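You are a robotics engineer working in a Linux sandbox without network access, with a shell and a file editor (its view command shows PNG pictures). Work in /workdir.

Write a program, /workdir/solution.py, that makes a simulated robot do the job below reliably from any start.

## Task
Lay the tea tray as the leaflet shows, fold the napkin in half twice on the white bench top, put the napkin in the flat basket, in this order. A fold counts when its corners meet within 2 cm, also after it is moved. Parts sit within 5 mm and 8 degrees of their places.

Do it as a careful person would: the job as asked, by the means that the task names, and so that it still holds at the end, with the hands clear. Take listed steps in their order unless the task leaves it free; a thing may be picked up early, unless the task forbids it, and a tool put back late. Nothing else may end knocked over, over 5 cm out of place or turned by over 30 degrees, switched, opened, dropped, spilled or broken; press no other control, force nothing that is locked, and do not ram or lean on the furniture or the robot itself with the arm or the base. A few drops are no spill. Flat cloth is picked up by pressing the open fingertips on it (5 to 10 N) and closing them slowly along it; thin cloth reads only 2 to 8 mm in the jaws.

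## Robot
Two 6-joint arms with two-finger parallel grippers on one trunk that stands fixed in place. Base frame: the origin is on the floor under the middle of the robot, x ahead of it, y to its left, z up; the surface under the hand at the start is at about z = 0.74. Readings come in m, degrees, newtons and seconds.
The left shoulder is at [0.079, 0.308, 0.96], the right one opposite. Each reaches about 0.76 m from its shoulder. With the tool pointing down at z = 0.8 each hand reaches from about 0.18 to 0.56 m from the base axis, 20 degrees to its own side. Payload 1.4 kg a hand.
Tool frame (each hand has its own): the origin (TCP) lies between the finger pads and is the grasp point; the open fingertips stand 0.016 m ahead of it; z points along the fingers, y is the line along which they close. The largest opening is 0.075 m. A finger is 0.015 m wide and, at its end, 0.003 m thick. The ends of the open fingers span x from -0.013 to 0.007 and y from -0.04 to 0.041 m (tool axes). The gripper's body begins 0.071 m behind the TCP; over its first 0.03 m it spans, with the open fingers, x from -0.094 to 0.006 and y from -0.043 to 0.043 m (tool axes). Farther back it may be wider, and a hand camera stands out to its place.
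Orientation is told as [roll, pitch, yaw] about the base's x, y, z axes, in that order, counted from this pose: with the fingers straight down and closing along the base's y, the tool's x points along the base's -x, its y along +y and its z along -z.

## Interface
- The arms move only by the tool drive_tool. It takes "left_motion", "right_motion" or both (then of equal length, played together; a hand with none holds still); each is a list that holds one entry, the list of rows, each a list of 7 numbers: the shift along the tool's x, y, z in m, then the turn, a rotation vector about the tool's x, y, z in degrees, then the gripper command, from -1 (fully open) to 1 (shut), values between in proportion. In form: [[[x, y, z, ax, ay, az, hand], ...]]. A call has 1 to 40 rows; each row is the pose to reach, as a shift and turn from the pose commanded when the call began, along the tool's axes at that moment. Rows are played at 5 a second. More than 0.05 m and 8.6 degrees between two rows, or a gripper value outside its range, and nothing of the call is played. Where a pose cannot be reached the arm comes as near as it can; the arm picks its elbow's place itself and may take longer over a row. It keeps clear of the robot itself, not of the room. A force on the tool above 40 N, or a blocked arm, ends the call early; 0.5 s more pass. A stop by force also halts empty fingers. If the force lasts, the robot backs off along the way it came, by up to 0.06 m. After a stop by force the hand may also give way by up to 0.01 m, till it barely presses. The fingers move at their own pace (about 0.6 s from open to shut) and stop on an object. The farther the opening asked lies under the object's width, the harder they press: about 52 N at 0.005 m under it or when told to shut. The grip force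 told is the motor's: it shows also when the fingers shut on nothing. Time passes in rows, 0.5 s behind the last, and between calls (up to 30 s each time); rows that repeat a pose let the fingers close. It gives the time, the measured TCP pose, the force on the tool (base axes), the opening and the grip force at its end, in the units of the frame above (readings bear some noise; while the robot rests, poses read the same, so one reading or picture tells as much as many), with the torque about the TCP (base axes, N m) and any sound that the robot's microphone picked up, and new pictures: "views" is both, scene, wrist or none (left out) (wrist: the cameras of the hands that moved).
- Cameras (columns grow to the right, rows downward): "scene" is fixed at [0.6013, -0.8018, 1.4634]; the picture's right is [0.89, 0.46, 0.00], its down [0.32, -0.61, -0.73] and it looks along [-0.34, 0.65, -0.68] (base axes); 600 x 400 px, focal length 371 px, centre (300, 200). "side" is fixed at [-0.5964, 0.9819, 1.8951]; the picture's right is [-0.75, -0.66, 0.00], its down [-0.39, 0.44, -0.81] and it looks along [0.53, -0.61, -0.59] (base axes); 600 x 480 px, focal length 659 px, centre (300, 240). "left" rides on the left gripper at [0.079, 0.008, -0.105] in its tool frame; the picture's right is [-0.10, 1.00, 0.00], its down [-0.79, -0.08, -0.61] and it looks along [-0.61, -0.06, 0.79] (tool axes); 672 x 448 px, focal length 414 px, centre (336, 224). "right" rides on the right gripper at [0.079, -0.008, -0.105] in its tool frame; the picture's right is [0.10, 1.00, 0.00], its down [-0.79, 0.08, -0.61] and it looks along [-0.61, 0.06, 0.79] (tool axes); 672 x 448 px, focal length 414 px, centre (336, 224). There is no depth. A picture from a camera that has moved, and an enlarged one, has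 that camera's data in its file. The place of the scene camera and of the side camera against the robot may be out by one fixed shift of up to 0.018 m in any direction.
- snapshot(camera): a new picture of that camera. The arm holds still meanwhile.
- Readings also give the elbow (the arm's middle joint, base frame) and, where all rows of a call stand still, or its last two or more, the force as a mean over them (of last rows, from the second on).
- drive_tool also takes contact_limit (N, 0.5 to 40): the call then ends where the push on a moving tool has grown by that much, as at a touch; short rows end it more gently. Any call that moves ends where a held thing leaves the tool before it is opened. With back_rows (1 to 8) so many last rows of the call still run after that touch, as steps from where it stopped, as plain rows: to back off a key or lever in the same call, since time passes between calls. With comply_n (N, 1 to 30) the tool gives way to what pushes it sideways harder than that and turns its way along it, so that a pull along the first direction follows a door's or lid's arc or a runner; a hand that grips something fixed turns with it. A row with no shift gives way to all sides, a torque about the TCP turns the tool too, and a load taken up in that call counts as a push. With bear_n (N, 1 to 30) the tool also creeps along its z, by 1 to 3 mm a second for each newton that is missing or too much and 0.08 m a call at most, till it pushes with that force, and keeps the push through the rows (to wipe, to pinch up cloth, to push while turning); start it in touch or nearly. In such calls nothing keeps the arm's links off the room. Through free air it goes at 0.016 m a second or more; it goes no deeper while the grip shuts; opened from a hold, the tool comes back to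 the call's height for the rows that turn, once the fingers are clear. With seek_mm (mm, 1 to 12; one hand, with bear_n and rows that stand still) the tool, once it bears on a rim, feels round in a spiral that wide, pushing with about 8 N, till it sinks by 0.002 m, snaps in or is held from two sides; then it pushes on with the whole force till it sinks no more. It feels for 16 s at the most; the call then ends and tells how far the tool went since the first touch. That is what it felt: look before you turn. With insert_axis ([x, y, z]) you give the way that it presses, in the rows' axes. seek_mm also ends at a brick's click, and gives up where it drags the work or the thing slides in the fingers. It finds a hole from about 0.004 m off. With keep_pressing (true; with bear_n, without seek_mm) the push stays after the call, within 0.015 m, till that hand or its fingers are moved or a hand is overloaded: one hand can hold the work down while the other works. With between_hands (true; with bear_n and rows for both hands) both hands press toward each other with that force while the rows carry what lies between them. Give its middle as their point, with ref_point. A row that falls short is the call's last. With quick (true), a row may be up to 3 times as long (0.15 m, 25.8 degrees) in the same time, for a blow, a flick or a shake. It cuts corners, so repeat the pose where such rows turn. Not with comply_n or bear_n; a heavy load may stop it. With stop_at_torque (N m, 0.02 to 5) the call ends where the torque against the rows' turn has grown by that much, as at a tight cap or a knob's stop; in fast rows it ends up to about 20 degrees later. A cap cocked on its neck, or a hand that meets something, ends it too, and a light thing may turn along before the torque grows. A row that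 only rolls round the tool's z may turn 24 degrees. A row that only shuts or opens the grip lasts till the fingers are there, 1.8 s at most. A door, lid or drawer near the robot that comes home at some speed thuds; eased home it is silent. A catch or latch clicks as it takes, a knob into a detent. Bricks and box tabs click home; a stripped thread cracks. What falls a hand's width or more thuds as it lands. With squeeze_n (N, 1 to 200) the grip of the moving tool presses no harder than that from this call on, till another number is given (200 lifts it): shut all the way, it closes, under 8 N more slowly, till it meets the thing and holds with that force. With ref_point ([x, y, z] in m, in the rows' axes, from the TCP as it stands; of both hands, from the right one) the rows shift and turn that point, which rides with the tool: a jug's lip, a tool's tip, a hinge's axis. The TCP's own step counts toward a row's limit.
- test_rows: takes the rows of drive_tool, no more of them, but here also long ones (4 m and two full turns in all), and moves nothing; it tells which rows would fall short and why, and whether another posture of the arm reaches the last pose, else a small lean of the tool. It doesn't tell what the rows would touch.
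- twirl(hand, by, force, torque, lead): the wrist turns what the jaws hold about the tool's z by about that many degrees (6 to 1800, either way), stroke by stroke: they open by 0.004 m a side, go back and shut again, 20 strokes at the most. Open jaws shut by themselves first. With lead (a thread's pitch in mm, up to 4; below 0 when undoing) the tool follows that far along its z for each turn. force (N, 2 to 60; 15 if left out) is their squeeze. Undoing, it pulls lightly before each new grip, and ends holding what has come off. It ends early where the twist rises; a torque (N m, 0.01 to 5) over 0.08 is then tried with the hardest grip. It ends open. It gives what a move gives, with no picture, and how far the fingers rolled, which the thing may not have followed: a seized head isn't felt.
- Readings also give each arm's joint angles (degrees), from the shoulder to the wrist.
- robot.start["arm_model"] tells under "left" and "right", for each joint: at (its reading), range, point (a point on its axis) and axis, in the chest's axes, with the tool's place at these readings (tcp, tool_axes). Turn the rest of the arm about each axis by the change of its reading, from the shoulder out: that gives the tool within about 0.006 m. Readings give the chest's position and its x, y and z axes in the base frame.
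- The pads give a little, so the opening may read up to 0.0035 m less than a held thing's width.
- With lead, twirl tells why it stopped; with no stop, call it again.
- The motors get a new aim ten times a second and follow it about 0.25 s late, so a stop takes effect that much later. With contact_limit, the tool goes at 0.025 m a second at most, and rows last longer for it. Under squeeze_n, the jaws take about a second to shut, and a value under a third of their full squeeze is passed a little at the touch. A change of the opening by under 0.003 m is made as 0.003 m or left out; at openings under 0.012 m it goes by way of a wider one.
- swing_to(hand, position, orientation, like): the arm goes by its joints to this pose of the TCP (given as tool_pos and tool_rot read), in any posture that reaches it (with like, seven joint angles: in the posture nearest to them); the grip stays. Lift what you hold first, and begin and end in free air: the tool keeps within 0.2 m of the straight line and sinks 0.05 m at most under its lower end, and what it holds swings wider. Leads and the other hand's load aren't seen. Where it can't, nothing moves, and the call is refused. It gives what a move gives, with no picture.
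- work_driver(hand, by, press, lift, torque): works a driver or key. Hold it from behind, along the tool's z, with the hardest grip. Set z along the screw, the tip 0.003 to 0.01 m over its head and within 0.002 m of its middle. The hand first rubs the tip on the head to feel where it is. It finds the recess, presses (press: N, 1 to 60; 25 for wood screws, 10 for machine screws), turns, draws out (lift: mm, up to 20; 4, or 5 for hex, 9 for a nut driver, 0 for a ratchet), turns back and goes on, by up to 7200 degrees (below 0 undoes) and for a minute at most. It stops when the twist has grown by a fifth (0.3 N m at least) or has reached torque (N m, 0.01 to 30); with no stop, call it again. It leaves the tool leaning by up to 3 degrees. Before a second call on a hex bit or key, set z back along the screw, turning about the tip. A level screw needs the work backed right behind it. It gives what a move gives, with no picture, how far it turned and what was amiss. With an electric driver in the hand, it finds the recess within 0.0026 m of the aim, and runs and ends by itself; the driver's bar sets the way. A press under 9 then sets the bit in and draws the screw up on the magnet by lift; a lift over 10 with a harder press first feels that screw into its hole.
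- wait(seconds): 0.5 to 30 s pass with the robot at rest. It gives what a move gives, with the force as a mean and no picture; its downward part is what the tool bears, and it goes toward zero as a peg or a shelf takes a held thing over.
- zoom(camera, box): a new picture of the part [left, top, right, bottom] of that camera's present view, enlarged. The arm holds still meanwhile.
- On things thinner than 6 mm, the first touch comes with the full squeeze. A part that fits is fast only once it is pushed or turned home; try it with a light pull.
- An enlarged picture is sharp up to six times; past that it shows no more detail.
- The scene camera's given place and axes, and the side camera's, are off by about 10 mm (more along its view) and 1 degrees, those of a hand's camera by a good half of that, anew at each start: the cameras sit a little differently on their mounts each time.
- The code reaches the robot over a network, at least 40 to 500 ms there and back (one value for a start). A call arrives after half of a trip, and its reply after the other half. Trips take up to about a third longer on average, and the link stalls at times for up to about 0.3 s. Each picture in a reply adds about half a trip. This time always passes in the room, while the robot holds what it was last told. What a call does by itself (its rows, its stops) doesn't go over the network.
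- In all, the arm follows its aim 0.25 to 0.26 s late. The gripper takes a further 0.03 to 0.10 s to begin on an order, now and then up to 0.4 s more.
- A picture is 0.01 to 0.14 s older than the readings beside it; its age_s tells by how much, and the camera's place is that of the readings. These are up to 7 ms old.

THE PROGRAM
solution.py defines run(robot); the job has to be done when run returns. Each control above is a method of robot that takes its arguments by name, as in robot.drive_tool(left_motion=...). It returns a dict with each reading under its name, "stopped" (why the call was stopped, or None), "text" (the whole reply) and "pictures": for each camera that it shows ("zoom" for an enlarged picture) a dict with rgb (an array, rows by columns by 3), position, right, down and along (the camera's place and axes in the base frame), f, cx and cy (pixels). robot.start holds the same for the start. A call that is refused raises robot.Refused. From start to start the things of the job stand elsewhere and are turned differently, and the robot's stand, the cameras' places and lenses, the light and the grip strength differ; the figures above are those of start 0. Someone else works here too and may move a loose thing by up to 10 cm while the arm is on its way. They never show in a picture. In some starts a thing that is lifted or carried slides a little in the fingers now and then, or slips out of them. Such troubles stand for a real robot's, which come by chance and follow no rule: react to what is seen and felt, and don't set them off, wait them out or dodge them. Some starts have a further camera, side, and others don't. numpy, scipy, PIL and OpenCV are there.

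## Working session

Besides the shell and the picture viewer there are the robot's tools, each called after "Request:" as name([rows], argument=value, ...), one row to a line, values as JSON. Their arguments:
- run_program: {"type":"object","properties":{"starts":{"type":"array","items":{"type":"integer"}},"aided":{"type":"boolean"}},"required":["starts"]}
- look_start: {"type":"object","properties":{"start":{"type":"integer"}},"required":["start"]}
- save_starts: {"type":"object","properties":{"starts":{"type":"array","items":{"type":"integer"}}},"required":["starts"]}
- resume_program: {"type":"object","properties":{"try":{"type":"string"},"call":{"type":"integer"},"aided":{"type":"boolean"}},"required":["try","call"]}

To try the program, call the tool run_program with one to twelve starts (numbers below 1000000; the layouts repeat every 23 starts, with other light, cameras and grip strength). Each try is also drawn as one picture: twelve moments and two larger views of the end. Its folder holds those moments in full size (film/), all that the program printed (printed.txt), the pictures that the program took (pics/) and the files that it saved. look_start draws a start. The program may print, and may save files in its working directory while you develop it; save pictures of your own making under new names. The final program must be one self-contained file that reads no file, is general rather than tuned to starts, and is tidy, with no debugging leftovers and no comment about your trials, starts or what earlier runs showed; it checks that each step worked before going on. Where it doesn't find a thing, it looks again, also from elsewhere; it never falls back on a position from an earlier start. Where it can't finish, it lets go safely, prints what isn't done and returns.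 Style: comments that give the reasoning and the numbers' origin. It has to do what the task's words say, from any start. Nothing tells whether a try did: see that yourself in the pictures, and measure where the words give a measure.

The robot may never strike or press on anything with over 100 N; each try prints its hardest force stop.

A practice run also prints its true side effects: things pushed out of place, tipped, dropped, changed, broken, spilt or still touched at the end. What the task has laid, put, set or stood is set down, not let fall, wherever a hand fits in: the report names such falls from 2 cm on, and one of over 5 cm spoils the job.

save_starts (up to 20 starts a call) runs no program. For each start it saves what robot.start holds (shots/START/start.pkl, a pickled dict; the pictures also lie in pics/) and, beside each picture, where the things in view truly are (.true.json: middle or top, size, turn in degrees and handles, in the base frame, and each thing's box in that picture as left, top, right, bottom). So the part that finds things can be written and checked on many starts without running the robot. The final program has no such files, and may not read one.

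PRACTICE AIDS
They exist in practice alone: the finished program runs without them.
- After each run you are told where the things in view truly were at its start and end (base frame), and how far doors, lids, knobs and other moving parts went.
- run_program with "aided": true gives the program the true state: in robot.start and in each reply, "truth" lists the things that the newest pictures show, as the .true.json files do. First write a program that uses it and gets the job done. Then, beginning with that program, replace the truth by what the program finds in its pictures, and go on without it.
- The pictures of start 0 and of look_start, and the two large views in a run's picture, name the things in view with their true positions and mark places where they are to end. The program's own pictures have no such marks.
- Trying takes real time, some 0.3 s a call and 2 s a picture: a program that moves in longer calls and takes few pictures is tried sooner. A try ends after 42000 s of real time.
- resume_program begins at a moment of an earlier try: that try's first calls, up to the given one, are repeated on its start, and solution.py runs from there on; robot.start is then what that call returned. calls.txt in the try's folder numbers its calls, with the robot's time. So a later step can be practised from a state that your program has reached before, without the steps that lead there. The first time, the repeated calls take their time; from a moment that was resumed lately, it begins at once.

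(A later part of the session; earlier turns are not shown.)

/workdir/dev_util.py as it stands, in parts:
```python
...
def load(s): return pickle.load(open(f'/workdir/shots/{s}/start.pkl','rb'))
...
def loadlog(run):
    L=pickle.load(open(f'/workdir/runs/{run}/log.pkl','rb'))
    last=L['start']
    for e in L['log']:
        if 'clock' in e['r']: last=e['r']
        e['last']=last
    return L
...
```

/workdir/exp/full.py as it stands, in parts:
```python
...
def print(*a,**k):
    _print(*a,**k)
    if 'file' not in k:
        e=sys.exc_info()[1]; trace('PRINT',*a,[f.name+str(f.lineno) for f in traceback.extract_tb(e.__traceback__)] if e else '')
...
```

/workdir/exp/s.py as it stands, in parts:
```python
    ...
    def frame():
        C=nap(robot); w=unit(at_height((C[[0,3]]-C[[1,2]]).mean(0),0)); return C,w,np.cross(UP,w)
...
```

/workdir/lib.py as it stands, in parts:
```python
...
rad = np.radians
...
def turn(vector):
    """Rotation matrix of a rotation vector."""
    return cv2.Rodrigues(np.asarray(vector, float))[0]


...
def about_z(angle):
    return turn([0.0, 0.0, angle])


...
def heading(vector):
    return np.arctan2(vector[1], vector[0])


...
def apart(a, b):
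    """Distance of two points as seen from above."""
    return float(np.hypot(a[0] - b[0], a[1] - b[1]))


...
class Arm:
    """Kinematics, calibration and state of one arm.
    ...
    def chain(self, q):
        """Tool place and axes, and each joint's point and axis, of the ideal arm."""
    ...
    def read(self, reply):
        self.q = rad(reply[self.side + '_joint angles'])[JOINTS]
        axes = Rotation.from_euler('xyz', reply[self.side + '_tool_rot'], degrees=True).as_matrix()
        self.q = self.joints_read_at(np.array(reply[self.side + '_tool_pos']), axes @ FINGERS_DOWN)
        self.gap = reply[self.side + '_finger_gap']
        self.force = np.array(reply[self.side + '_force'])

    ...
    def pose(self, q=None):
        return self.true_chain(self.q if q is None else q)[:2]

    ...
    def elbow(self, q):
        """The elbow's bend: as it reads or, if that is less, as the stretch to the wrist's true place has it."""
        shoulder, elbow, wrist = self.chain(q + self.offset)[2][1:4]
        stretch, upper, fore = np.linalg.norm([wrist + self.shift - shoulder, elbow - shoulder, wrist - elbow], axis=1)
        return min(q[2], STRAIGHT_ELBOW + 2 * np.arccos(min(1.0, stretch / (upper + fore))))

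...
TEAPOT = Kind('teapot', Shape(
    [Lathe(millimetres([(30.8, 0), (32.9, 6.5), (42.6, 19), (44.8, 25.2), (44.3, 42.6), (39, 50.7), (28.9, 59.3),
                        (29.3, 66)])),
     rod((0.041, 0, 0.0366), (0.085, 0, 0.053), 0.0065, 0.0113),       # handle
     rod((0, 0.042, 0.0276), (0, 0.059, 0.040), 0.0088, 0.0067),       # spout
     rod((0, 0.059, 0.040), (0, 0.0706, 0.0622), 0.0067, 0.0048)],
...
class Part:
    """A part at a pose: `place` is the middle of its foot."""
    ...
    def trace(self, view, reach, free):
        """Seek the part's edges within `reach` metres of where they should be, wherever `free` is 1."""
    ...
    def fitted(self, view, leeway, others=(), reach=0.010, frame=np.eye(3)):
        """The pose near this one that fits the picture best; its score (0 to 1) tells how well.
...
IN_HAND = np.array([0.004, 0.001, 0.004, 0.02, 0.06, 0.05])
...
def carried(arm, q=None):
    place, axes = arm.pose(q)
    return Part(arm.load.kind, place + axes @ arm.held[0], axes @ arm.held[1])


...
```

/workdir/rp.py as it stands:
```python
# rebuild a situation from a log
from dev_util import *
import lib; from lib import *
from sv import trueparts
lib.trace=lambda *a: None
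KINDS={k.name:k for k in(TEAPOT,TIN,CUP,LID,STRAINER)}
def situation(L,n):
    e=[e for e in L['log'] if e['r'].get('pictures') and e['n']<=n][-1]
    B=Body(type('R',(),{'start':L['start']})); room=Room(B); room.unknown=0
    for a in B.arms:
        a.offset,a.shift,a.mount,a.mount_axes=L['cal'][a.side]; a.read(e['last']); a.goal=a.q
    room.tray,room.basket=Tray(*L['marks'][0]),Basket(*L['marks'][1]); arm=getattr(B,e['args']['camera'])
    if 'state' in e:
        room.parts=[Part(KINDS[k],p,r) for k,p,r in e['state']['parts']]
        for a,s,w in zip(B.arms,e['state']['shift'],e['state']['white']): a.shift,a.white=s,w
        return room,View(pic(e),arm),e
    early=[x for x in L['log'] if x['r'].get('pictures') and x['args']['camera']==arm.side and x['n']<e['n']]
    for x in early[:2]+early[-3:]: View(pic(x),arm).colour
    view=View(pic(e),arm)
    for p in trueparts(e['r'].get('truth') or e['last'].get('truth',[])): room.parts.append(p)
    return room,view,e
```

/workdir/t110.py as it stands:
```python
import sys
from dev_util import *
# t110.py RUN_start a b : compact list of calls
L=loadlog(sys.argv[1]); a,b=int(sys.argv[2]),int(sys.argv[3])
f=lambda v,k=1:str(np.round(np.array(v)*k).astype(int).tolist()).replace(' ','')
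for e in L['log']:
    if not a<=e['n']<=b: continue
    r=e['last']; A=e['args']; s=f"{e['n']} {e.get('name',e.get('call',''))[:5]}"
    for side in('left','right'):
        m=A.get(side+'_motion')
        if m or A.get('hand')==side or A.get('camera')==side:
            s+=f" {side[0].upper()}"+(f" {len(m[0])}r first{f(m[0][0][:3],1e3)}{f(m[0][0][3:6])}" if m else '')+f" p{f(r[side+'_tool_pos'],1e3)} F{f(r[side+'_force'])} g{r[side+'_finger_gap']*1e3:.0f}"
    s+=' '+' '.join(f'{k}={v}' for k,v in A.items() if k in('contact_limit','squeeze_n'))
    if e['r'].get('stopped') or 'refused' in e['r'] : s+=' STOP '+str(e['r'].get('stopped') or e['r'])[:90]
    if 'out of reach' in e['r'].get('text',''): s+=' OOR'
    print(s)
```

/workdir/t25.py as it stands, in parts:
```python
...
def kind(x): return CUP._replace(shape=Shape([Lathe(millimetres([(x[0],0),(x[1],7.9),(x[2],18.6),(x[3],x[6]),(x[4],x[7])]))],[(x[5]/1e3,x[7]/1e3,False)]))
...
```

```bash
cd /workdir; cat > t116.py <<'E'
# dataset of in-hand looks
from rp import *
import glob,re,sys
out=[]
for d in sorted(glob.glob('runs/04[24]_start*'))+[x for a in sys.argv[1:] for x in glob.glob('runs/%s_start*'%a)]:
    try: L=loadlog(d[5:])
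    except Exception: continue
    E={e['n']:e for e in L['log']}; cur=None
    for l in open(d+'/trace.txt'):
        m=re.match(r'(\d+) grip (\w+)',l)
        if m: cur=dict(run=d[5:],kind=m[2],grip=E[int(m[1])]['last'],looks=[],start=L['start'],cal=L['cal'],marks=L['marks']); cur['start']={k:v for k,v in L['start'].items() if k!='pictures'}; cur['grip']={k:v for k,v in cur['grip'].items() if k!='pictures'}; out.append(cur)
        m=re.match(r'(\d+) load (.*)',l)
        if m and cur and 'state' in E[int(m[1])]:
            e=E[int(m[1])]; cur['looks'].append(dict(e,last={k:v for k,v in e['last'].items() if k!='pictures'},said=m[2]))
out=[c for c in out if c['looks']]
pickle.dump(out,open('/tmp/loads.pkl','wb')); print(len(out),sum(len(c['looks']) for c in out))
E
python3 t116.py; cat > t117.py <<'E'
from rp import *
import sys,time
D=pickle.load(open('/tmp/loads.pkl','rb'))
NAME={'teapot':'clay teapot','tin':'tea tin','cup':'cup','lid':'lid','strainer':'strainer'}
def cases(c):
    L=dict(start=c['start'],cal=c['cal'],marks=c['marks'],log=c['looks']); held=None
    for e in c['looks']:
        room,view,_=situation(L,e['n']); arm=view.arm
        if held is None:
            g=Arm(c['start'],arm.side); g.offset,g.shift=arm.offset,arm.shift; g.read(c['grip']); place,axes=g.pose()
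            part=min((p for p in room.parts if p.kind.name==c['kind']),key=lambda p:apart(p.place,place)); held=[((part.place-place)@axes,axes.T@part.axes)]
        arm.load=Part(KINDS[c['kind']],part.place,part.axes); arm.held=held[0]
        T=[t for t in e['r'].get('truth',[]) if NAME[c['kind']] in t['name'] and not(c['kind']=='teapot' and 'lid' in t['name'])]
        t=min(T,key=lambda t:np.linalg.norm(t['centre']-carried(arm).middle)) if T else None
        yield e,room,arm,view,t
        held[0]=arm.held
def tilt(p): return np.degrees(np.arccos(min(1,p.axes[2,2])))
if __name__=='__main__':
  for c in D[int(sys.argv[1])::2]:
    s=''
    for e,room,arm,view,t in cases(c):
        ex=carried(arm); leeway=IN_HAND*[1,1,1,1,1,1 if ex.kind is TEAPOT else .02]; frame=about_z(heading(arm.pose()[1][:,1])-np.pi/2)
        a=ex.fitted(view,leeway,reach=.004,frame=frame); b=ex.fitted(view,3*leeway,reach=.012,frame=frame)
        f=lambda p:'%.2f t%d z%d'%(p.score,round(tilt(p)),round((p.middle-t['centre'])[2]*1e3) if t else 99)
        if t and(a.score<.8 or abs(tilt(a)-t['tilt'])>3): s+=' || %d T%d e:t%d z%d | %s | %s'%(e['n'],t['tilt'],round(tilt(ex)),round((ex.middle-t['centre'])[2]*1e3),f(a),f(b))
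        place,axes=arm.pose(view.q); arm.held=(a.place-place)@axes,axes.T@a.axes
    if s: print(c['run'][-3:],c['kind'],s,flush=True)
E
(timeout 560 python3 t117.py 0 > /tmp/a0 & timeout 560 python3 t117.py 1 > /tmp/a1; wait); cat /tmp/a0 /tmp/a1 | sort -k2,2 | cut -c1-260
```

```text
215 586
207 cup  || 268 T1 e:t1 z-3 | 0.68 t1 z-3 | 0.71 t1 z-3
207 cup  || 304 T1 e:t0 z1 | 0.47 t0 z2 | 0.42 t0 z2
209 cup  || 257 T1 e:t1 z-1 | 0.71 t2 z0 | 0.65 t3 z-1
209 cup  || 361 T2 e:t2 z-1 | 0.77 t4 z1 | 0.65 t4 z1 || 363 T1 e:t1 z-1 | 0.62 t3 z-1 | 0.51 t3 z-1
210 cup  || 258 T1 e:t1 z1 | 0.77 t1 z2 | 0.76 t1 z2
210 cup  || 289 T0 e:t0 z-1 | 0.62 t0 z-1 | 0.63 t0 z0
211 cup  || 237 T2 e:t1 z-1 | 0.79 t2 z0 | 0.73 t2 z0
211 cup  || 260 T0 e:t0 z0 | 0.80 t0 z1 | 0.78 t0 z1
211 cup  || 292 T1 e:t1 z5 | 0.74 t1 z2 | 0.61 t1 z2 || 297 T4 e:t0 z0 | 0.48 t5 z1 | 0.43 t5 z1
212 cup  || 232 T2 e:t2 z1 | 0.77 t4 z1 | 0.64 t4 z1 || 234 T1 e:t1 z1 | 0.75 t0 z2 | 0.64 t0 z2
212 cup  || 286 T1 e:t1 z1 | 0.70 t1 z1 | 0.70 t1 z1
225 cup  || 305 T2 e:t2 z-2 | 0.76 t2 z0 | 0.64 t2 z0
225 cup  || 330 T0 e:t0 z-2 | 0.67 t1 z0 | 0.62 t0 z-1
225 cup  || 385 T1 e:t1 z-4 | 0.72 t1 z-4 | 0.68 t5 z-2
228 cup  || 262 T1 e:t0 z-1 | 0.80 t1 z0 | 0.77 t1 z0
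228 cup  || 288 T1 e:t1 z3 | 0.73 t1 z4 | 0.75 t2 z4
230 cup  || 254 T1 e:t1 z-4 | 0.61 t1 z-3 | 0.62 t1 z-3
230 cup  || 292 T1 e:t1 z1 | 0.55 t0 z2 | 0.50 t1 z2
232 cup  || 260 T2 e:t2 z-3 | 0.76 t1 z1 | 0.79 t1 z1 || 262 T1 e:t1 z1 | 0.75 t1 z1 | 0.76 t1 z1
232 cup  || 285 T3 e:t1 z12 | 0.52 t3 z6 | 0.92 t3 z1
232 cup  || 372 T1 e:t1 z-2 | 0.66 t1 z-1 | 0.49 t1 z-1
235 cup  || 247 T1 e:t1 z0 | 0.78 t0 z2 | 0.67 t0 z1
235 cup  || 294 T1 e:t1 z-3 | 0.80 t1 z-1 | 0.62 t1 z-1 || 296 T1 e:t1 z1 | 0.59 t1 z1 | 0.59 t1 z1
236 cup  || 363 T1 e:t1 z-2 | 0.73 t1 z0 | 0.71 t1 z0
239 cup  || 192 T2 e:t2 z-5 | 0.79 t4 z-2 | 0.72 t4 z-2 || 194 T1 e:t1 z-2 | 0.69 t1 z-2 | 0.58 t1 z-2
239 cup  || 278 T1 e:t1 z-2 | 0.67 t1 z-2 | 0.64 t1 z-2
242 cup  || 238 T1 e:t1 z-2 | 0.79 t1 z1 | 0.76 t1 z0
242 cup  || 270 T0 e:t1 z-3 | 0.79 t1 z-4 | 0.79 t0 z-5
242 cup  || 330 T0 e:t0 z2 | 0.74 t0 z2 | 0.70 t0 z2
247 cup  || 313 T45 e:t2 z8 | 0.33 t9 z8 | 0.42 t16 z17 || 318 T57 e:t6 z3 | 0.13 t4 z5 | 0.19 t21 z11 || 326 T59 e:t4 z4 | 0.13 t4 z4 | 0.21 t20 z10 || 328 T57 e:t6 z3 | 0.00 t6 z3 | 0.38 t21 z9
248 cup  || 286 T1 e:t2 z-3 | 0.75 t3 z-3 | 0.59 t3 z-2 || 288 T1 e:t2 z-1 | 0.73 t1 z0 | 0.75 t1 z-1
248 cup  || 309 T0 e:t1 z-3 | 0.71 t1 z0 | 0.63 t1 z0
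248 cup  || 388 T1 e:t0 z7 | 0.74 t1 z7 | 0.45 t10 z-2
250 cup  || 232 T1 e:t1 z-3 | 0.75 t1 z-1 | 0.75 t1 z-2
251 cup  || 338 T2 e:t2 z-2 | 0.78 t2 z-2 | 0.67 t2 z-2
208 lid  || 210 T0 e:t0 z0 | 0.79 t0 z0 | 0.79 t1 z0
212 lid  || 147 T3 e:t2 z-4 | 0.67 t3 z-3 | 0.67 t3 z-3 || 149 T1 e:t1 z-3 | 0.75 t0 z-3 | 0.45 t9 z6
212 lid  || 180 T0 e:t0 z1 | 0.71 t1 z2 | 0.65 t2 z2
225 lid  || 227 T2 e:t2 z-9 | 0.00 t2 z-9 | 0.61 t4 z-2 || 229 T1 e:t2 z-12 | 0.00 t2 z-12 | 0.76 t1 z-3
230 lid  || 174 T1 e:t0 z2 | 0.73 t1 z2 | 0.65 t2 z2 || 178 T1 e:t0 z3 | 0.73 t1 z2 | 0.65 t2 z2
235 lid  || 151 T3 e:t3 z-3 | 0.67 t3 z-2 | 0.66 t3 z-2
247 lid  || 165 T1 e:t1 z-6 | 0.61 t3 z-5 | 0.38 t7 z5
248 lid  || 187 T2 e:t2 z-3 | 0.72 t3 z-2 | 0.67 t10 z-5
207 strainer  || 101 T1 e:t1 z-4 | 0.73 t2 z-4 | 0.75 t2 z-5
208 strainer  || 125 T1 e:t1 z-9 | 0.34 t3 z-7 | 0.79 t12 z-4 || 127 T12 e:t10 z-3 | 0.38 t9 z-4 | 0.67 t4 z-2
209 strainer  || 100 T1 e:t1 z-1 | 0.73 t1 z2 | 0.70 t9 z-3
210 strainer  || 123 T2 e:t1 z0 | 0.78 t1 z0 | 0.71 t1 z0
211 strainer  || 98 T0 e:t0 z-5 | 0.61 t1 z-7 | 0.63 t1 z-7 || 100 T1 e:t1 z-4 | 0.78 t1 z-2 | 0.66 t13 z-4
213 strainer  || 129 T1 e:t0 z-1 | 0.40 t1 z-1 | 0.37 t1 z-1
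230 strainer  || 97 T1 e:t1 z-3 | 0.71 t1 z-3 | 0.67 t2 z-5
235 strainer  || 96 T2 e:t0 z-2 | 0.80 t0 z-2 | 0.79 t0 z-2
239 strainer  || 102 T0 e:t0 z-6 | 0.57 t3 z-7 | 0.62 t3 z-7 || 104 T3 e:t1 z-4 | 0.76 t4 z-2 | 0.73 t4 z-2 || 109 T2 e:t0 z-1 | 0.78 t1 z-1 | 0.60 t8 z-4
244 strainer  || 143 T1 e:t0 z-7 | 0.59 t0 z-7 | 0.43 t7 z-10
247 strainer  || 116 T1 e:t1 z-6 | 0.85 t5 z-6 | 0.80 t5 z-6 || 118 T3 e:t0 z-7 | 0.72 t3 z-5 | 0.68 t3 z-5
242 teapot  || 67 T2 e:t3 z1 | 0.78 t2 z1 | 0.66 t2 z1
207 tin  || 209 T0 e:t0 z-2 | 0.51 t1 z-1 | 0.56 t3 z-1
209 tin  || 226 T1 e:t0 z-1 | 0.75 t1 z0 | 0.73 t12 z5
210 tin  || 228 T1 e:t1 z1 | 0.74 t1 z2 | 0.74 t13 z-9
212 tin  || 203 T0 e:t1 z-1 | 0.68 t1 z1 | 0.67 t3 z0
225 tin  || 275 T0 e:t0 z0 | 0.79 t1 z0 | 0.74 t13 z-8
228 tin  || 201 T0 e:t0 z-1 | 0.66 t1 z0 | 0.67 t14 z-10 || 203 T13 e:t14 z1 | 0.79 t13 z0 | 0.78 t20 z-1 || 208 T13 e:t13 z0 | 0.74 t13 z0 | 0.74 t30 z4
230 tin  || 201 T0 e:t0 z0 | 0.77 t1 z1 | 0.72 t2 z1
235 tin  || 216 T1 e:t1 z1 | 0.68 t2 z1 | 0.68 t2 z1
236 tin  || 267 T0 e:t0 z2 | 0.88 t3 z4 | 0.83 t3 z4
239 tin  || 163 T0 e:t0 z-2 | 0.61 t0 z0 | 0.68 t13 z-11
248 tin  || 231 T0 e:t0 z-1 | 0.75 t0 z-1 | 0.79 t13 z-10 || 233 T12 e:t13 z1 | 0.80 t12 z1 | 0.55 t19 z0
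250 tin  || 202 T0 e:t0 z-3 | 0.79 t1 z-2 | 0.76 t1 z-1
251 tin  || 250 T0 e:t0 z0 | 0.74 t1 z1 | 0.74 t13 z-8 || 257 T12 e:t12 z1 | 0.89 t8 z2 | 0.77 t8 z2
```

```bash
cd /workdir; sed -n '/^29[0-9] /,/^330 /p' runs/044_start247/trace.txt | cut -c1-160 | head -24; python3 t110.py 044_start247 304 314; python3 - <<'E'
from rp import *
L=loadlog('044_start247'); room,view,e=situation(L,313); a=view.arm; print(a.side,a.shift,np.degrees(a.offset))
for e in L['log'][303:314]:
    a.read(e['last']); T=[t for t in e['r'].get('truth',[]) if 'cup' in t['name']]; t=min(T,key=lambda t:np.linalg.norm(t['centre']-a.pose()[0]))
    print(e['n'],a.pose()[0].round(3),np.degrees([a.q[2],a.elbow(a.q)]).round(),t['centre'],t['tilt'],[(x['centre'],x['yaw']) for x in e['r']['truth'] if 'tray' in x['name']])
e=L['log'][311]; R=np.array(e['args'][a.side+'_motion'][0]); a.read(L['log'][310]['last']); p,r=a.pose(); print((p+R[:,:3]@a.chain(a.q)[1].T).round(3))
print([(p.kind.name,p.place.round(3)) for p in room.parts])
E
```

```text
291 before [-0.3,-1.6,7.9]
295 down [0.4,1.5,2.3] [3.7,7.2,4.]
298 ring [-0.2,5.7,-0.6] 
298 CHECK cup 0.97 [-0.9,1.7,3.3] 0.0 0.0
298 HOP cup right True 2.4 [0.281,0.081,0.748] [(-16, 24), (59, 24)]
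300 look cup 0.76 [-0.6,-3.7,-5.4]
304 look cup 0.84 [-0.5,0.5,3.1]
309 grip cup 0.054 [-2.3,2.6,-3.3]
311 load 1.0 [-1.1,-0.5,2.3] [-0.4,0.3,0.]
313 load 0.42 [-17.5,-31.3,11.] [-11.8,7.5,-0.]
313 ring [-2.6,8.4,-2.7] 
318 load 0.19 [-11.9,-21.5,1.1] [-4.3,1.2,0.]
318 ring [-1.7,8.2,-3.3] 
322 PRINT Trying again: the place of the cup is not where it was. ['bring1876', 'put_down1729']
326 load 0.21 [-19.2,-25.,9.3] [-14.7,14.7,-0.]
328 load 0.46 [-17.6,3.2,-1.8] [-4.6,-8.6,-0.]
343 LANDMARK unseen
346 look cup 0.43 [10.4,-5.4,-1.2]
394 PRINT Trying again: the cup is not to be seen. ['bring1855', 'find_again1608']
409 LANDMARK unseen
412 look cup 0.43 [10.6,-5.2,-1.7]
460 PRINT Trying again: the cup is not to be seen. ['bring1855', 'find_again1608']
475 LANDMARK unseen
478 look cup 0.4 [9.9,-5.1,-1.2]
304 snaps R p[564,-535,814] F[0,0,0] g75 
305 drive R 7r first[-3,1,2][0,-1,0] p[575,-536,785] F[-7,2,1] g75 
306 drive R 1r first[-6,-1,-4][0,-2,-1] p[577,-538,787] F[-12,6,1] g75 
307 drive R 1r first[0,2,1][-1,0,0] p[580,-538,788] F[5,-4,0] g75 
308 drive R 1r first[5,0,1][0,1,0] p[577,-537,783] F[10,-4,0] g75 
309 drive R 2r first[0,0,0][0,0,0] p[575,-535,782] F[-2,1,0] g54 squeeze_n=15
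310 drive R 4r first[-2,0,-6][0,-1,0] p[566,-530,795] F[-2,0,-4] g54 
311 snaps R p[566,-530,795] F[-2,0,-4] g54 
312 drive R 26r first[14,9,-1][-2,1,-1] p[276,64,812] F[-2,-6,0] g54 
313 snaps R p[276,64,812] F[-2,-6,0] g54 
314 drive R 3r first[-3,1,6][1,-1,1] p[278,83,800] F[-2,-6,2] g54 
right [-0.002 -0.    -0.006] [ 0.25  -1.056  0.156 -1.096  0.427 -1.698]
304 [ 0.565 -0.537  0.813] [47. 47.] [0.576, -0.536, 0.768] 0 [([0.337, 0.159, 0.748], -89.0)]
305 [ 0.577 -0.538  0.784] [40. 40.] [0.576, -0.536, 0.768] 0 [([0.337, 0.159, 0.748], -89.0)]
306 [ 0.579 -0.54   0.785] [40. 40.] [0.576, -0.536, 0.768] 0 [([0.337, 0.159, 0.748], -89.0)]
307 [ 0.582 -0.54   0.787] [40. 40.] [0.576, -0.536, 0.768] 0 [([0.337, 0.159, 0.748], -89.0)]
308 [ 0.579 -0.539  0.782] [42. 42.] [0.576, -0.536, 0.768] 0 [([0.337, 0.159, 0.748], -89.0)]
309 [ 0.577 -0.537  0.781] [41. 41.] [0.575, -0.537, 0.769] 0 [([0.337, 0.159, 0.748], -89.0)]
310 [ 0.568 -0.532  0.793] [44. 44.] [0.565, -0.532, 0.78] 1 [([0.337, 0.159, 0.748], -89.0)]
311 [ 0.568 -0.532  0.793] [44. 44.] [0.565, -0.532, 0.78] 1 [([0.337, 0.159, 0.748], -89.0)]
312 [0.276 0.068 0.811] [101. 101.] [0.268, 0.05, 0.79] 45 [([0.337, 0.16, 0.748], -90.0)]
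313 [0.276 0.068 0.811] [101. 101.] [0.268, 0.05, 0.79] 45 [([0.337, 0.16, 0.748], -90.0)]
314 [0.279 0.086 0.799] [100. 100.] [0.27, 0.067, 0.782] 54 [([0.337, 0.16, 0.748], -90.0)]
[[ 0.557 -0.52   0.789]
 [ 0.543 -0.496  0.79 ]
 [ 0.532 -0.47   0.791]
 [ 0.522 -0.444  0.792]
 [ 0.513 -0.418  0.792]
 [ 0.504 -0.392  0.793]
 [ 0.495 -0.367  0.794]
 [ 0.485 -0.343  0.795]
 [ 0.475 -0.317  0.796]
 [ 0.465 -0.292  0.797]
 [ 0.454 -0.267  0.798]
 [ 0.443 -0.242  0.798]
 [ 0.431 -0.218  0.799]
 [ 0.419 -0.194  0.8  ]
 [ 0.406 -0.17   0.801]
 [ 0.393 -0.147  0.802]
 [ 0.379 -0.124  0.803]
 [ 0.365 -0.101  0.804]
 [ 0.354 -0.075  0.804]
 [ 0.336 -0.055  0.802]
 [ 0.321 -0.032  0.803]
 [ 0.307 -0.01   0.804]
 [ 0.294  0.012  0.813]
 [ 0.281  0.037  0.814]
 [ 0.273  0.063  0.814]
 [ 0.274  0.076  0.815]]
[('teapot', array([0.372, 0.206, 0.75 ])), ('tin', array([0.388, 0.084, 0.75 ])), ('cup', array([ 0.569, -0.533,  0.752])), ('cup', array([0.278, 0.231, 0.748])), ('cup', array([0.279, 0.158, 0.751])), ('lid', array([0.372, 0.208, 0.811])), ('strainer', array([0.371, 0.208, 0.782]))]
```

```bash
cd /workdir; for d in runs/0*_start*; do [ -f $d/trace.txt ] && grep -q "grip teapot" $d/trace.txt && echo $d; done > /tmp/trayruns; wc -l < /tmp/trayruns; for d in $(cat /tmp/trayruns); do grep -H -B3 "left the tool\|not in the fingers" $d/trace.txt | cut -c6-150 | grep -v "^--" ; done | head -70
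```

```text
38
044_start236/trace.txt-62 look teapot 0.86 [0.9,-0.9,1.]
044_start236/trace.txt-66 grip teapot 0.0583 [0.,-0.3,1.]
044_start236/trace.txt-68 load 0.84 [-0.5,0.8,0.3] [-0.9,0.4,-0.1]
044_start236/trace.txt:69 STOP stopped in row 20 (left hand): the held thing left the tool; the commanded pose is now the measured one
044_start242/trace.txt-343 look cup 0.72 [1.3,-8.3,3.5]
044_start242/trace.txt-347 look cup 0.85 [-0.2,-0.2,0.6]
044_start242/trace.txt-352 grip cup 0.0545 [-1.5,2.,0.2]
044_start242/trace.txt:353 STOP stopped in row 4 (left hand): the held thing left the tool; the commanded pose is now the measured one
044_start244/trace.txt-201 look lid 0.97 [4.8,5.2,-0.4]
044_start244/trace.txt-205 look lid 0.98 [0.9,0.2,-1.2]
044_start244/trace.txt-210 grip lid 0.0 [1.6,-0.,7.9]
044_start244/trace.txt:210 PRINT Trying again: the lid is not in the fingers. ['bring1874', 'pick_up1645', 'check_grip1653']
044_start245/trace.txt-61 look teapot 0.87 [-0.8,-0.2,-0.1]
044_start245/trace.txt-66 grip teapot 0.058 [-0.3,-0.5,1.6]
044_start245/trace.txt-68 load 0.87 [-0.6,-0.4,0.7] [-0.2,0.3,-0.]
044_start245/trace.txt:69 STOP stopped in row 11 (left hand): the held thing left the tool; the commanded pose is now the measured one
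```

```bash
cd /workdir; python3 - <<'E'
from rp import *
for run,n,name in(('044_start245',69,'clay teapot'),('044_start236',69,'clay teapot'),('044_start242',353,'cup')):
    L=loadlog(run); room,view,e=situation(L,n); a=view.arm; print(run)
    for e in L['log'][n-3:n+1]:
        a.read(e['last']); T=[t for t in e['r'].get('truth',[]) if name in t['name'] and 'lid' not in t['name']]; t=min(T,key=lambda t:np.linalg.norm(t['centre']-a.pose()[0]))
        print(e['n'],e['call'],e['r'].get('clock'),a.pose()[0].round(3),round(a.gap,4),t['centre'],t['yaw'],t['tilt'],t['foot_top_z'],[(x['centre'],x['yaw']) for x in e['r']['truth'] if 'tray' in x['name']],[l for l in e['r'].get('text','').split('\n') if 'sound' in l or 'thud' in l])
    e=L['log'][n-1]; R=np.array(e['args'][a.side+'_motion'][0]); a.read(L['log'][n-2]['last']); p,r=a.pose(); print(((p+R[:,:3]@a.chain(a.q)[1].T)*1e3).round().astype(int).tolist())
E
```

```text
044_start245
67 drive_tool 180.1 [0.521 0.263 0.835] 0.058 [0.542, 0.276, 0.79] -7.0 2 [0.755, 0.825] [([0.349, 0.373, 0.748], -93.0)] []
68 snapshot None [0.521 0.263 0.835] 0.058 [0.542, 0.276, 0.79] -7.0 2 [0.755, 0.825] [([0.349, 0.373, 0.748], -93.0)] []
69 drive_tool 184.6 [0.432 0.393 0.854] 0.0009 [0.522, 0.353, 0.763] -59.0 58 [0.671, 0.855] [([0.348, 0.373, 0.748], -93.0)] []
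70 swing_to 185.5 [0.432 0.392 0.854] 0.0 [0.522, 0.353, 0.763] -59.0 58 [0.671, 0.855] [([0.348, 0.373, 0.748], -93.0)] []
[[515, 272, 831], [506, 288, 831], [497, 303, 831], [488, 317, 831], [479, 331, 839], [470, 344, 840], [460, 357, 840], [450, 368, 840], [440, 378, 840], [430, 388, 841], [420, 396, 841], [409, 403, 841], [399, 409, 839], [385, 413, 841], [379, 415, 842]]
044_start236
67 drive_tool 187.2 [0.513 0.408 0.829] 0.0583 [0.539, 0.406, 0.788] -46.0 1 [0.752, 0.823] [([0.322, 0.469, 0.748], 88.0)] []
68 snapshot None [0.513 0.408 0.829] 0.0583 [0.539, 0.406, 0.788] -46.0 1 [0.752, 0.823] [([0.322, 0.469, 0.748], 88.0)] []
69 drive_tool 193.3 [0.307 0.419 0.841] 0.0176 [0.316, 0.434, 0.786] 55.0 0 [0.753, 0.819] [([0.322, 0.469, 0.748], 88.0)] []
70 swing_to 194.2 [0.307 0.419 0.841] 0.0 [0.316, 0.434, 0.786] 55.0 0 [0.753, 0.819] [([0.322, 0.469, 0.748], 88.0)] []
[[504, 408, 825], [491, 407, 826], [478, 410, 826], [461, 410, 834], [452, 411, 835], [438, 410, 835], [426, 410, 835], [413, 410, 835], [400, 410, 836], [388, 410, 836], [375, 410, 836], [364, 410, 837], [352, 410, 834], [341, 410, 829], [330, 410, 829], [320, 410, 830], [311, 411, 830], [302, 412, 830], [293, 414, 830], [285, 417, 830], [279, 422, 846], [274, 425, 843]]
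044_start242
351 drive_tool 675.1 [ 0.29  -0.045  0.789] 0.0749 [0.294, -0.042, 0.769] 153.0 0 [0.741, 0.797] [([0.365, 0.238, 0.748], -81.0)] []
352 drive_tool 677.8 [ 0.291 -0.045  0.791] 0.0545 [0.294, -0.042, 0.769] 153.0 0 [0.74, 0.797] [([0.365, 0.238, 0.748], -81.0)] []
353 drive_tool 681.1 [ 0.293 -0.047  0.824] 0.0257 [0.296, -0.042, 0.769] 158.0 0 [0.741, 0.797] [([0.365, 0.238, 0.748], -81.0)] []
354 swing_to 682.1 [ 0.293 -0.047  0.824] 0.0053 [0.296, -0.042, 0.769] 158.0 0 [0.741, 0.797] [([0.365, 0.238, 0.748], -81.0)] []
[[292, -47, 799], [292, -46, 809], [292, -46, 818], [292, -46, 823]]
```

```bash
cd /workdir; cat > t118.py <<'E'
from t117 import *
from collections import defaultdict
R=defaultdict(list)
for c in D:
    z=[]
    for e in c['looks'][:2]:
        s=e['args']['camera']; p=np.array(e['last'][s+'_tool_pos'])
        T=[t for t in e['r'].get('truth',[]) if NAME[c['kind']] in t['name'] and not(c['kind']=='teapot' and 'lid' in t['name'])]
        if T: t=min(T,key=lambda t:np.linalg.norm(t['centre']-p)); z.append(round((t['centre'][2]-KINDS[c['kind']].shape.height/2-.74)*1e3))
    R[c['kind']].append(tuple(z))
for k,v in R.items(): print(k,' '.join('%s'%'/'.join(map(str,x)) for x in v))
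E
python3 t118.py
```

```text
teapot 19/33 11/12 25/36 14/29 14/30 16/30 13/30 18/34 21/30 13/31 16/29 21/33 14/32 17/30 15 38/35 33/33 19/30 10/27 15/32 31/31 17 16/29 18/31 16/30 13/30 31/31
strainer 27/34 25/87 36/29 27/88 25/27 26/88 19/27 28/90 24/28 29/88 23/28 31/90 21/24 27/87 18/30 26/90 21/27 27/87 26/30 23/83 24/26 27/89 22/28 27/86 31/34 25/88 30/95 24/25 24/85 22/36 25/87 15/35 24/89 25/30 24/87 26/88 16/27 25/85
lid 25/31 25/89 23/30 28/92 24/27 25/92 20/26 29/94 25/28 31/91 15/30 29/90 24/30 21/90 25/28 24/88 23/29 27/88 18/24 26/90 14/29 27/89 15/26 28/92 21/93 24/28 25/88 22/31 28/95 11/28 22/91 15/27 23/93 24/29 26/95
tin 25/34 25/37 33/35 38/37 34/35 37/38 33/35 34/36 36/36 38/38 36/35 37/38 36/38 36/38 36/36 4/25 28/37 23/34 25/34 24/33 25/33 26/42 26/34 15/24 25/36 21/32 20/34 23/39 20/31 18/32 25/39 26/33 27/41 34/34
cup 20/35 25/34 17/32 14/25 23/34 25/31 26/37 12/25 25/37 20/36 27/33 21/35 13/27 22/31 12/24 25/36 20/26 18/36 11/21 22/33 21/24 24/36 25/37 11/23 22/35 16/29 9/30 24/32 21/34 20/25 28/34 23/36 16/33 24/34 21/36 14/24 23/23 21/27 25/38 8/22 22/35 34/36 12/22 22/34 15/20 25/34 18/29 16/30 19/30 21/31 34/36 21/28 23/35 25/24 22/35 11/26 28/29 18/31 11/26 22/34 19/37 23/26 25/36 23/29 25/33 22/34 22/34 12/22 12/22 21/34 17/31 9/32 22/31 31/30 19/37 17/32 25/38 26/38 16/24 24/35 16/32
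```

```bash
cd /workdir; cat > t119.py <<'E'
from t117 import *
def guesses(ex,place,frame):
    for swing,ahead,up in [(0,0,-8),(0,0,8),(0,8,0),(0,-8,0),(0,0,-16)]+[(s,0,u) for s in(25,-25,50,-50) for u in(0,-12)]:
        R=turn(rad(swing)*frame[:,1])
        yield (swing,ahead,up),Part(ex.kind,place+R@(ex.place-place+frame@[ahead,0,up]/1e3),R@ex.axes)
for c in D[int(sys.argv[1])::2]:
    s=''
    for e,room,arm,view,t in cases(c):
        ex=carried(arm); leeway=IN_HAND*[1,1,1,1,1,1 if ex.kind is TEAPOT else .02]; frame=about_z(heading(arm.pose()[1][:,1])-np.pi/2)
        a=ex.fitted(view,leeway,reach=.004,frame=frame)
        f=lambda p:'%.2f t%d z%d'%(p.score,round(tilt(p)),round((p.middle-t['centre'])[2]*1e3) if t else 99)
        if a.score<.7 and t:
            G=sorted(((g,p.fitted(view,leeway*[1,1,1,1,2 if g[0] else 1,1],reach=.006,frame=frame)) for g,p in guesses(ex,arm.pose()[0],frame)),key=lambda x:-x[1].score)
            sl=[x for x in G if not x[0][0]][0]; sw=[x for x in G if x[0][0]][0]
            s+=' || %d T%d | %s | %s %s | %s %s'%(e['n'],t['tilt'],f(a),sl[0],f(sl[1]),sw[0],f(sw[1]))
            a=max((a.score,0,a),(sl[1].score-.1,1,sl[1]),(sw[1].score-.25,2,sw[1]))[2]
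        place,axes=arm.pose(view.q); arm.held=(a.place-place)@axes,axes.T@a.axes
    if s: print(c['run'][-3:],c['kind'],s.replace(', ',','),flush=True)
E
(timeout 560 python3 t119.py 0 > /tmp/a0 & timeout 560 python3 t119.py 1 > /tmp/a1; wait); cat /tmp/a0 /tmp/a1 | sort -k2,2 | cut -c1-360
```

```text
207 cup  || 268 T1 | 0.68 t1 z-3 | (0,-8,0) 0.70 t1 z-3 | (-25,0,0) 0.45 t10 z-6
207 cup  || 304 T1 | 0.47 t0 z2 | (0,0,-8) 0.51 t2 z0 | (-25,0,0) 0.31 t3 z1
209 cup  || 363 T1 | 0.62 t3 z-1 | (0,0,8) 0.62 t3 z-1 | (25,0,0) 0.60 t10 z-4
210 cup  || 289 T0 | 0.62 t0 z-1 | (0,0,-8) 0.62 t0 z-1 | (-25,0,-12) 0.34 t5 z-4
211 cup  || 297 T4 | 0.48 t5 z1 | (0,0,-8) 0.49 t2 z1 | (25,0,0) 0.37 t15 z6
225 cup  || 330 T0 | 0.67 t1 z0 | (0,0,-8) 0.68 t1 z0 | (-25,0,0) 0.57 t5 z-6
230 cup  || 254 T1 | 0.61 t1 z-3 | (0,0,-8) 0.62 t1 z-3 | (50,0,0) 0.45 t54 z2
230 cup  || 292 T1 | 0.55 t0 z2 | (0,8,0) 0.56 t0 z2 | (-25,0,-12) 0.38 t13 z-2
232 cup  || 285 T3 | 0.52 t3 z6 | (0,0,-16) 0.96 t2 z1 | (-25,0,-12) 0.96 t2 z1
232 cup  || 372 T1 | 0.66 t1 z-1 | (0,0,-8) 0.63 t1 z-1 | (-25,0,0) 0.51 t5 z-4
235 cup  || 296 T1 | 0.59 t1 z1 | (0,8,0) 0.60 t1 z1 | (-25,0,0) 0.45 t1 z0
239 cup  || 194 T1 | 0.69 t1 z-2 | (0,8,0) 0.66 t1 z-2 | (-25,0,0) 0.51 t6 z-4
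239 cup  || 278 T1 | 0.67 t1 z-2 | (0,-8,0) 0.67 t1 z-2 | (-25,0,-12) 0.55 t2 z-3
247 cup  || 313 T45 | 0.33 t9 z8 | (0,0,-16) 0.42 t9 z-3 | (50,0,-12) 0.63 t43 z0 || 318 T57 | 0.23 t47 z-2 | (0,8,0) 0.34 t51 z0 | (25,0,0) 0.30 t61 z0 || 326 T59 | 0.28 t53 z0 | (0,8,0) 0.28 t53 z0 | (25,0,-12) 0.27 t63 z0 || 328 T57 | 0.69 t53 z-2 | (0,0,-8) 0.69 t54 z-2 | (-25,0,0) 0.71 t51 z-2
212 lid  || 147 T3 | 0.67 t3 z-3 | (0,0,8) 0.66 t3 z-3 | (-25,0,0) 0.63 t2 z-3
225 lid  || 227 T2 | 0.00 t2 z-9 | (0,0,8) 0.63 t3 z-1 | (-25,0,0) 0.50 t7 z2
235 lid  || 151 T3 | 0.67 t3 z-2 | (0,8,0) 0.66 t3 z-2 | (-25,0,0) 0.52 t2 z0
247 lid  || 165 T1 | 0.61 t3 z-5 | (0,8,0) 0.65 t2 z-6 | (25,0,0) 0.52 t24 z-5
208 strainer  || 125 T1 | 0.34 t3 z-7 | (0,0,8) 0.98 t1 z-2 | (-25,0,0) 0.83 t17 z-4
211 strainer  || 98 T0 | 0.61 t1 z-7 | (0,0,8) 0.80 t1 z-4 | (-25,0,-12) 0.58 t21 z-17
213 strainer  || 129 T1 | 0.40 t1 z-1 | (0,0,-8) 0.40 t1 z-1 | (-25,0,-12) 0.41 t2 z-2
239 strainer  || 102 T0 | 0.57 t3 z-7 | (0,8,0) 0.62 t3 z-7 | (-25,0,-12) 0.45 t20 z-18
244 strainer  || 143 T1 | 0.59 t0 z-7 | (0,8,0) 0.59 t0 z-8 | (-25,0,-12) 0.50 t9 z-13
207 tin  || 209 T0 | 0.51 t1 z-1 | (0,8,0) 0.64 t5 z-16 | (-25,0,0) 0.84 t28 z-3
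212 tin  || 203 T0 | 0.68 t1 z1 | (0,-8,0) 0.66 t1 z1 | (-25,0,0) 0.90 t26 z0
228 tin  || 201 T0 | 0.66 t1 z0 | (0,0,8) 0.61 t11 z-9 | (-25,0,-12) 0.82 t27 z-3
235 tin  || 216 T1 | 0.68 t2 z1 | (0,0,-8) 0.69 t2 z1 | (-25,0,0) 0.84 t28 z0
239 tin  || 163 T0 | 0.61 t0 z0 | (0,0,-8) 0.61 t0 z0 | (-50,0,-12) 0.78 t47 z3
```

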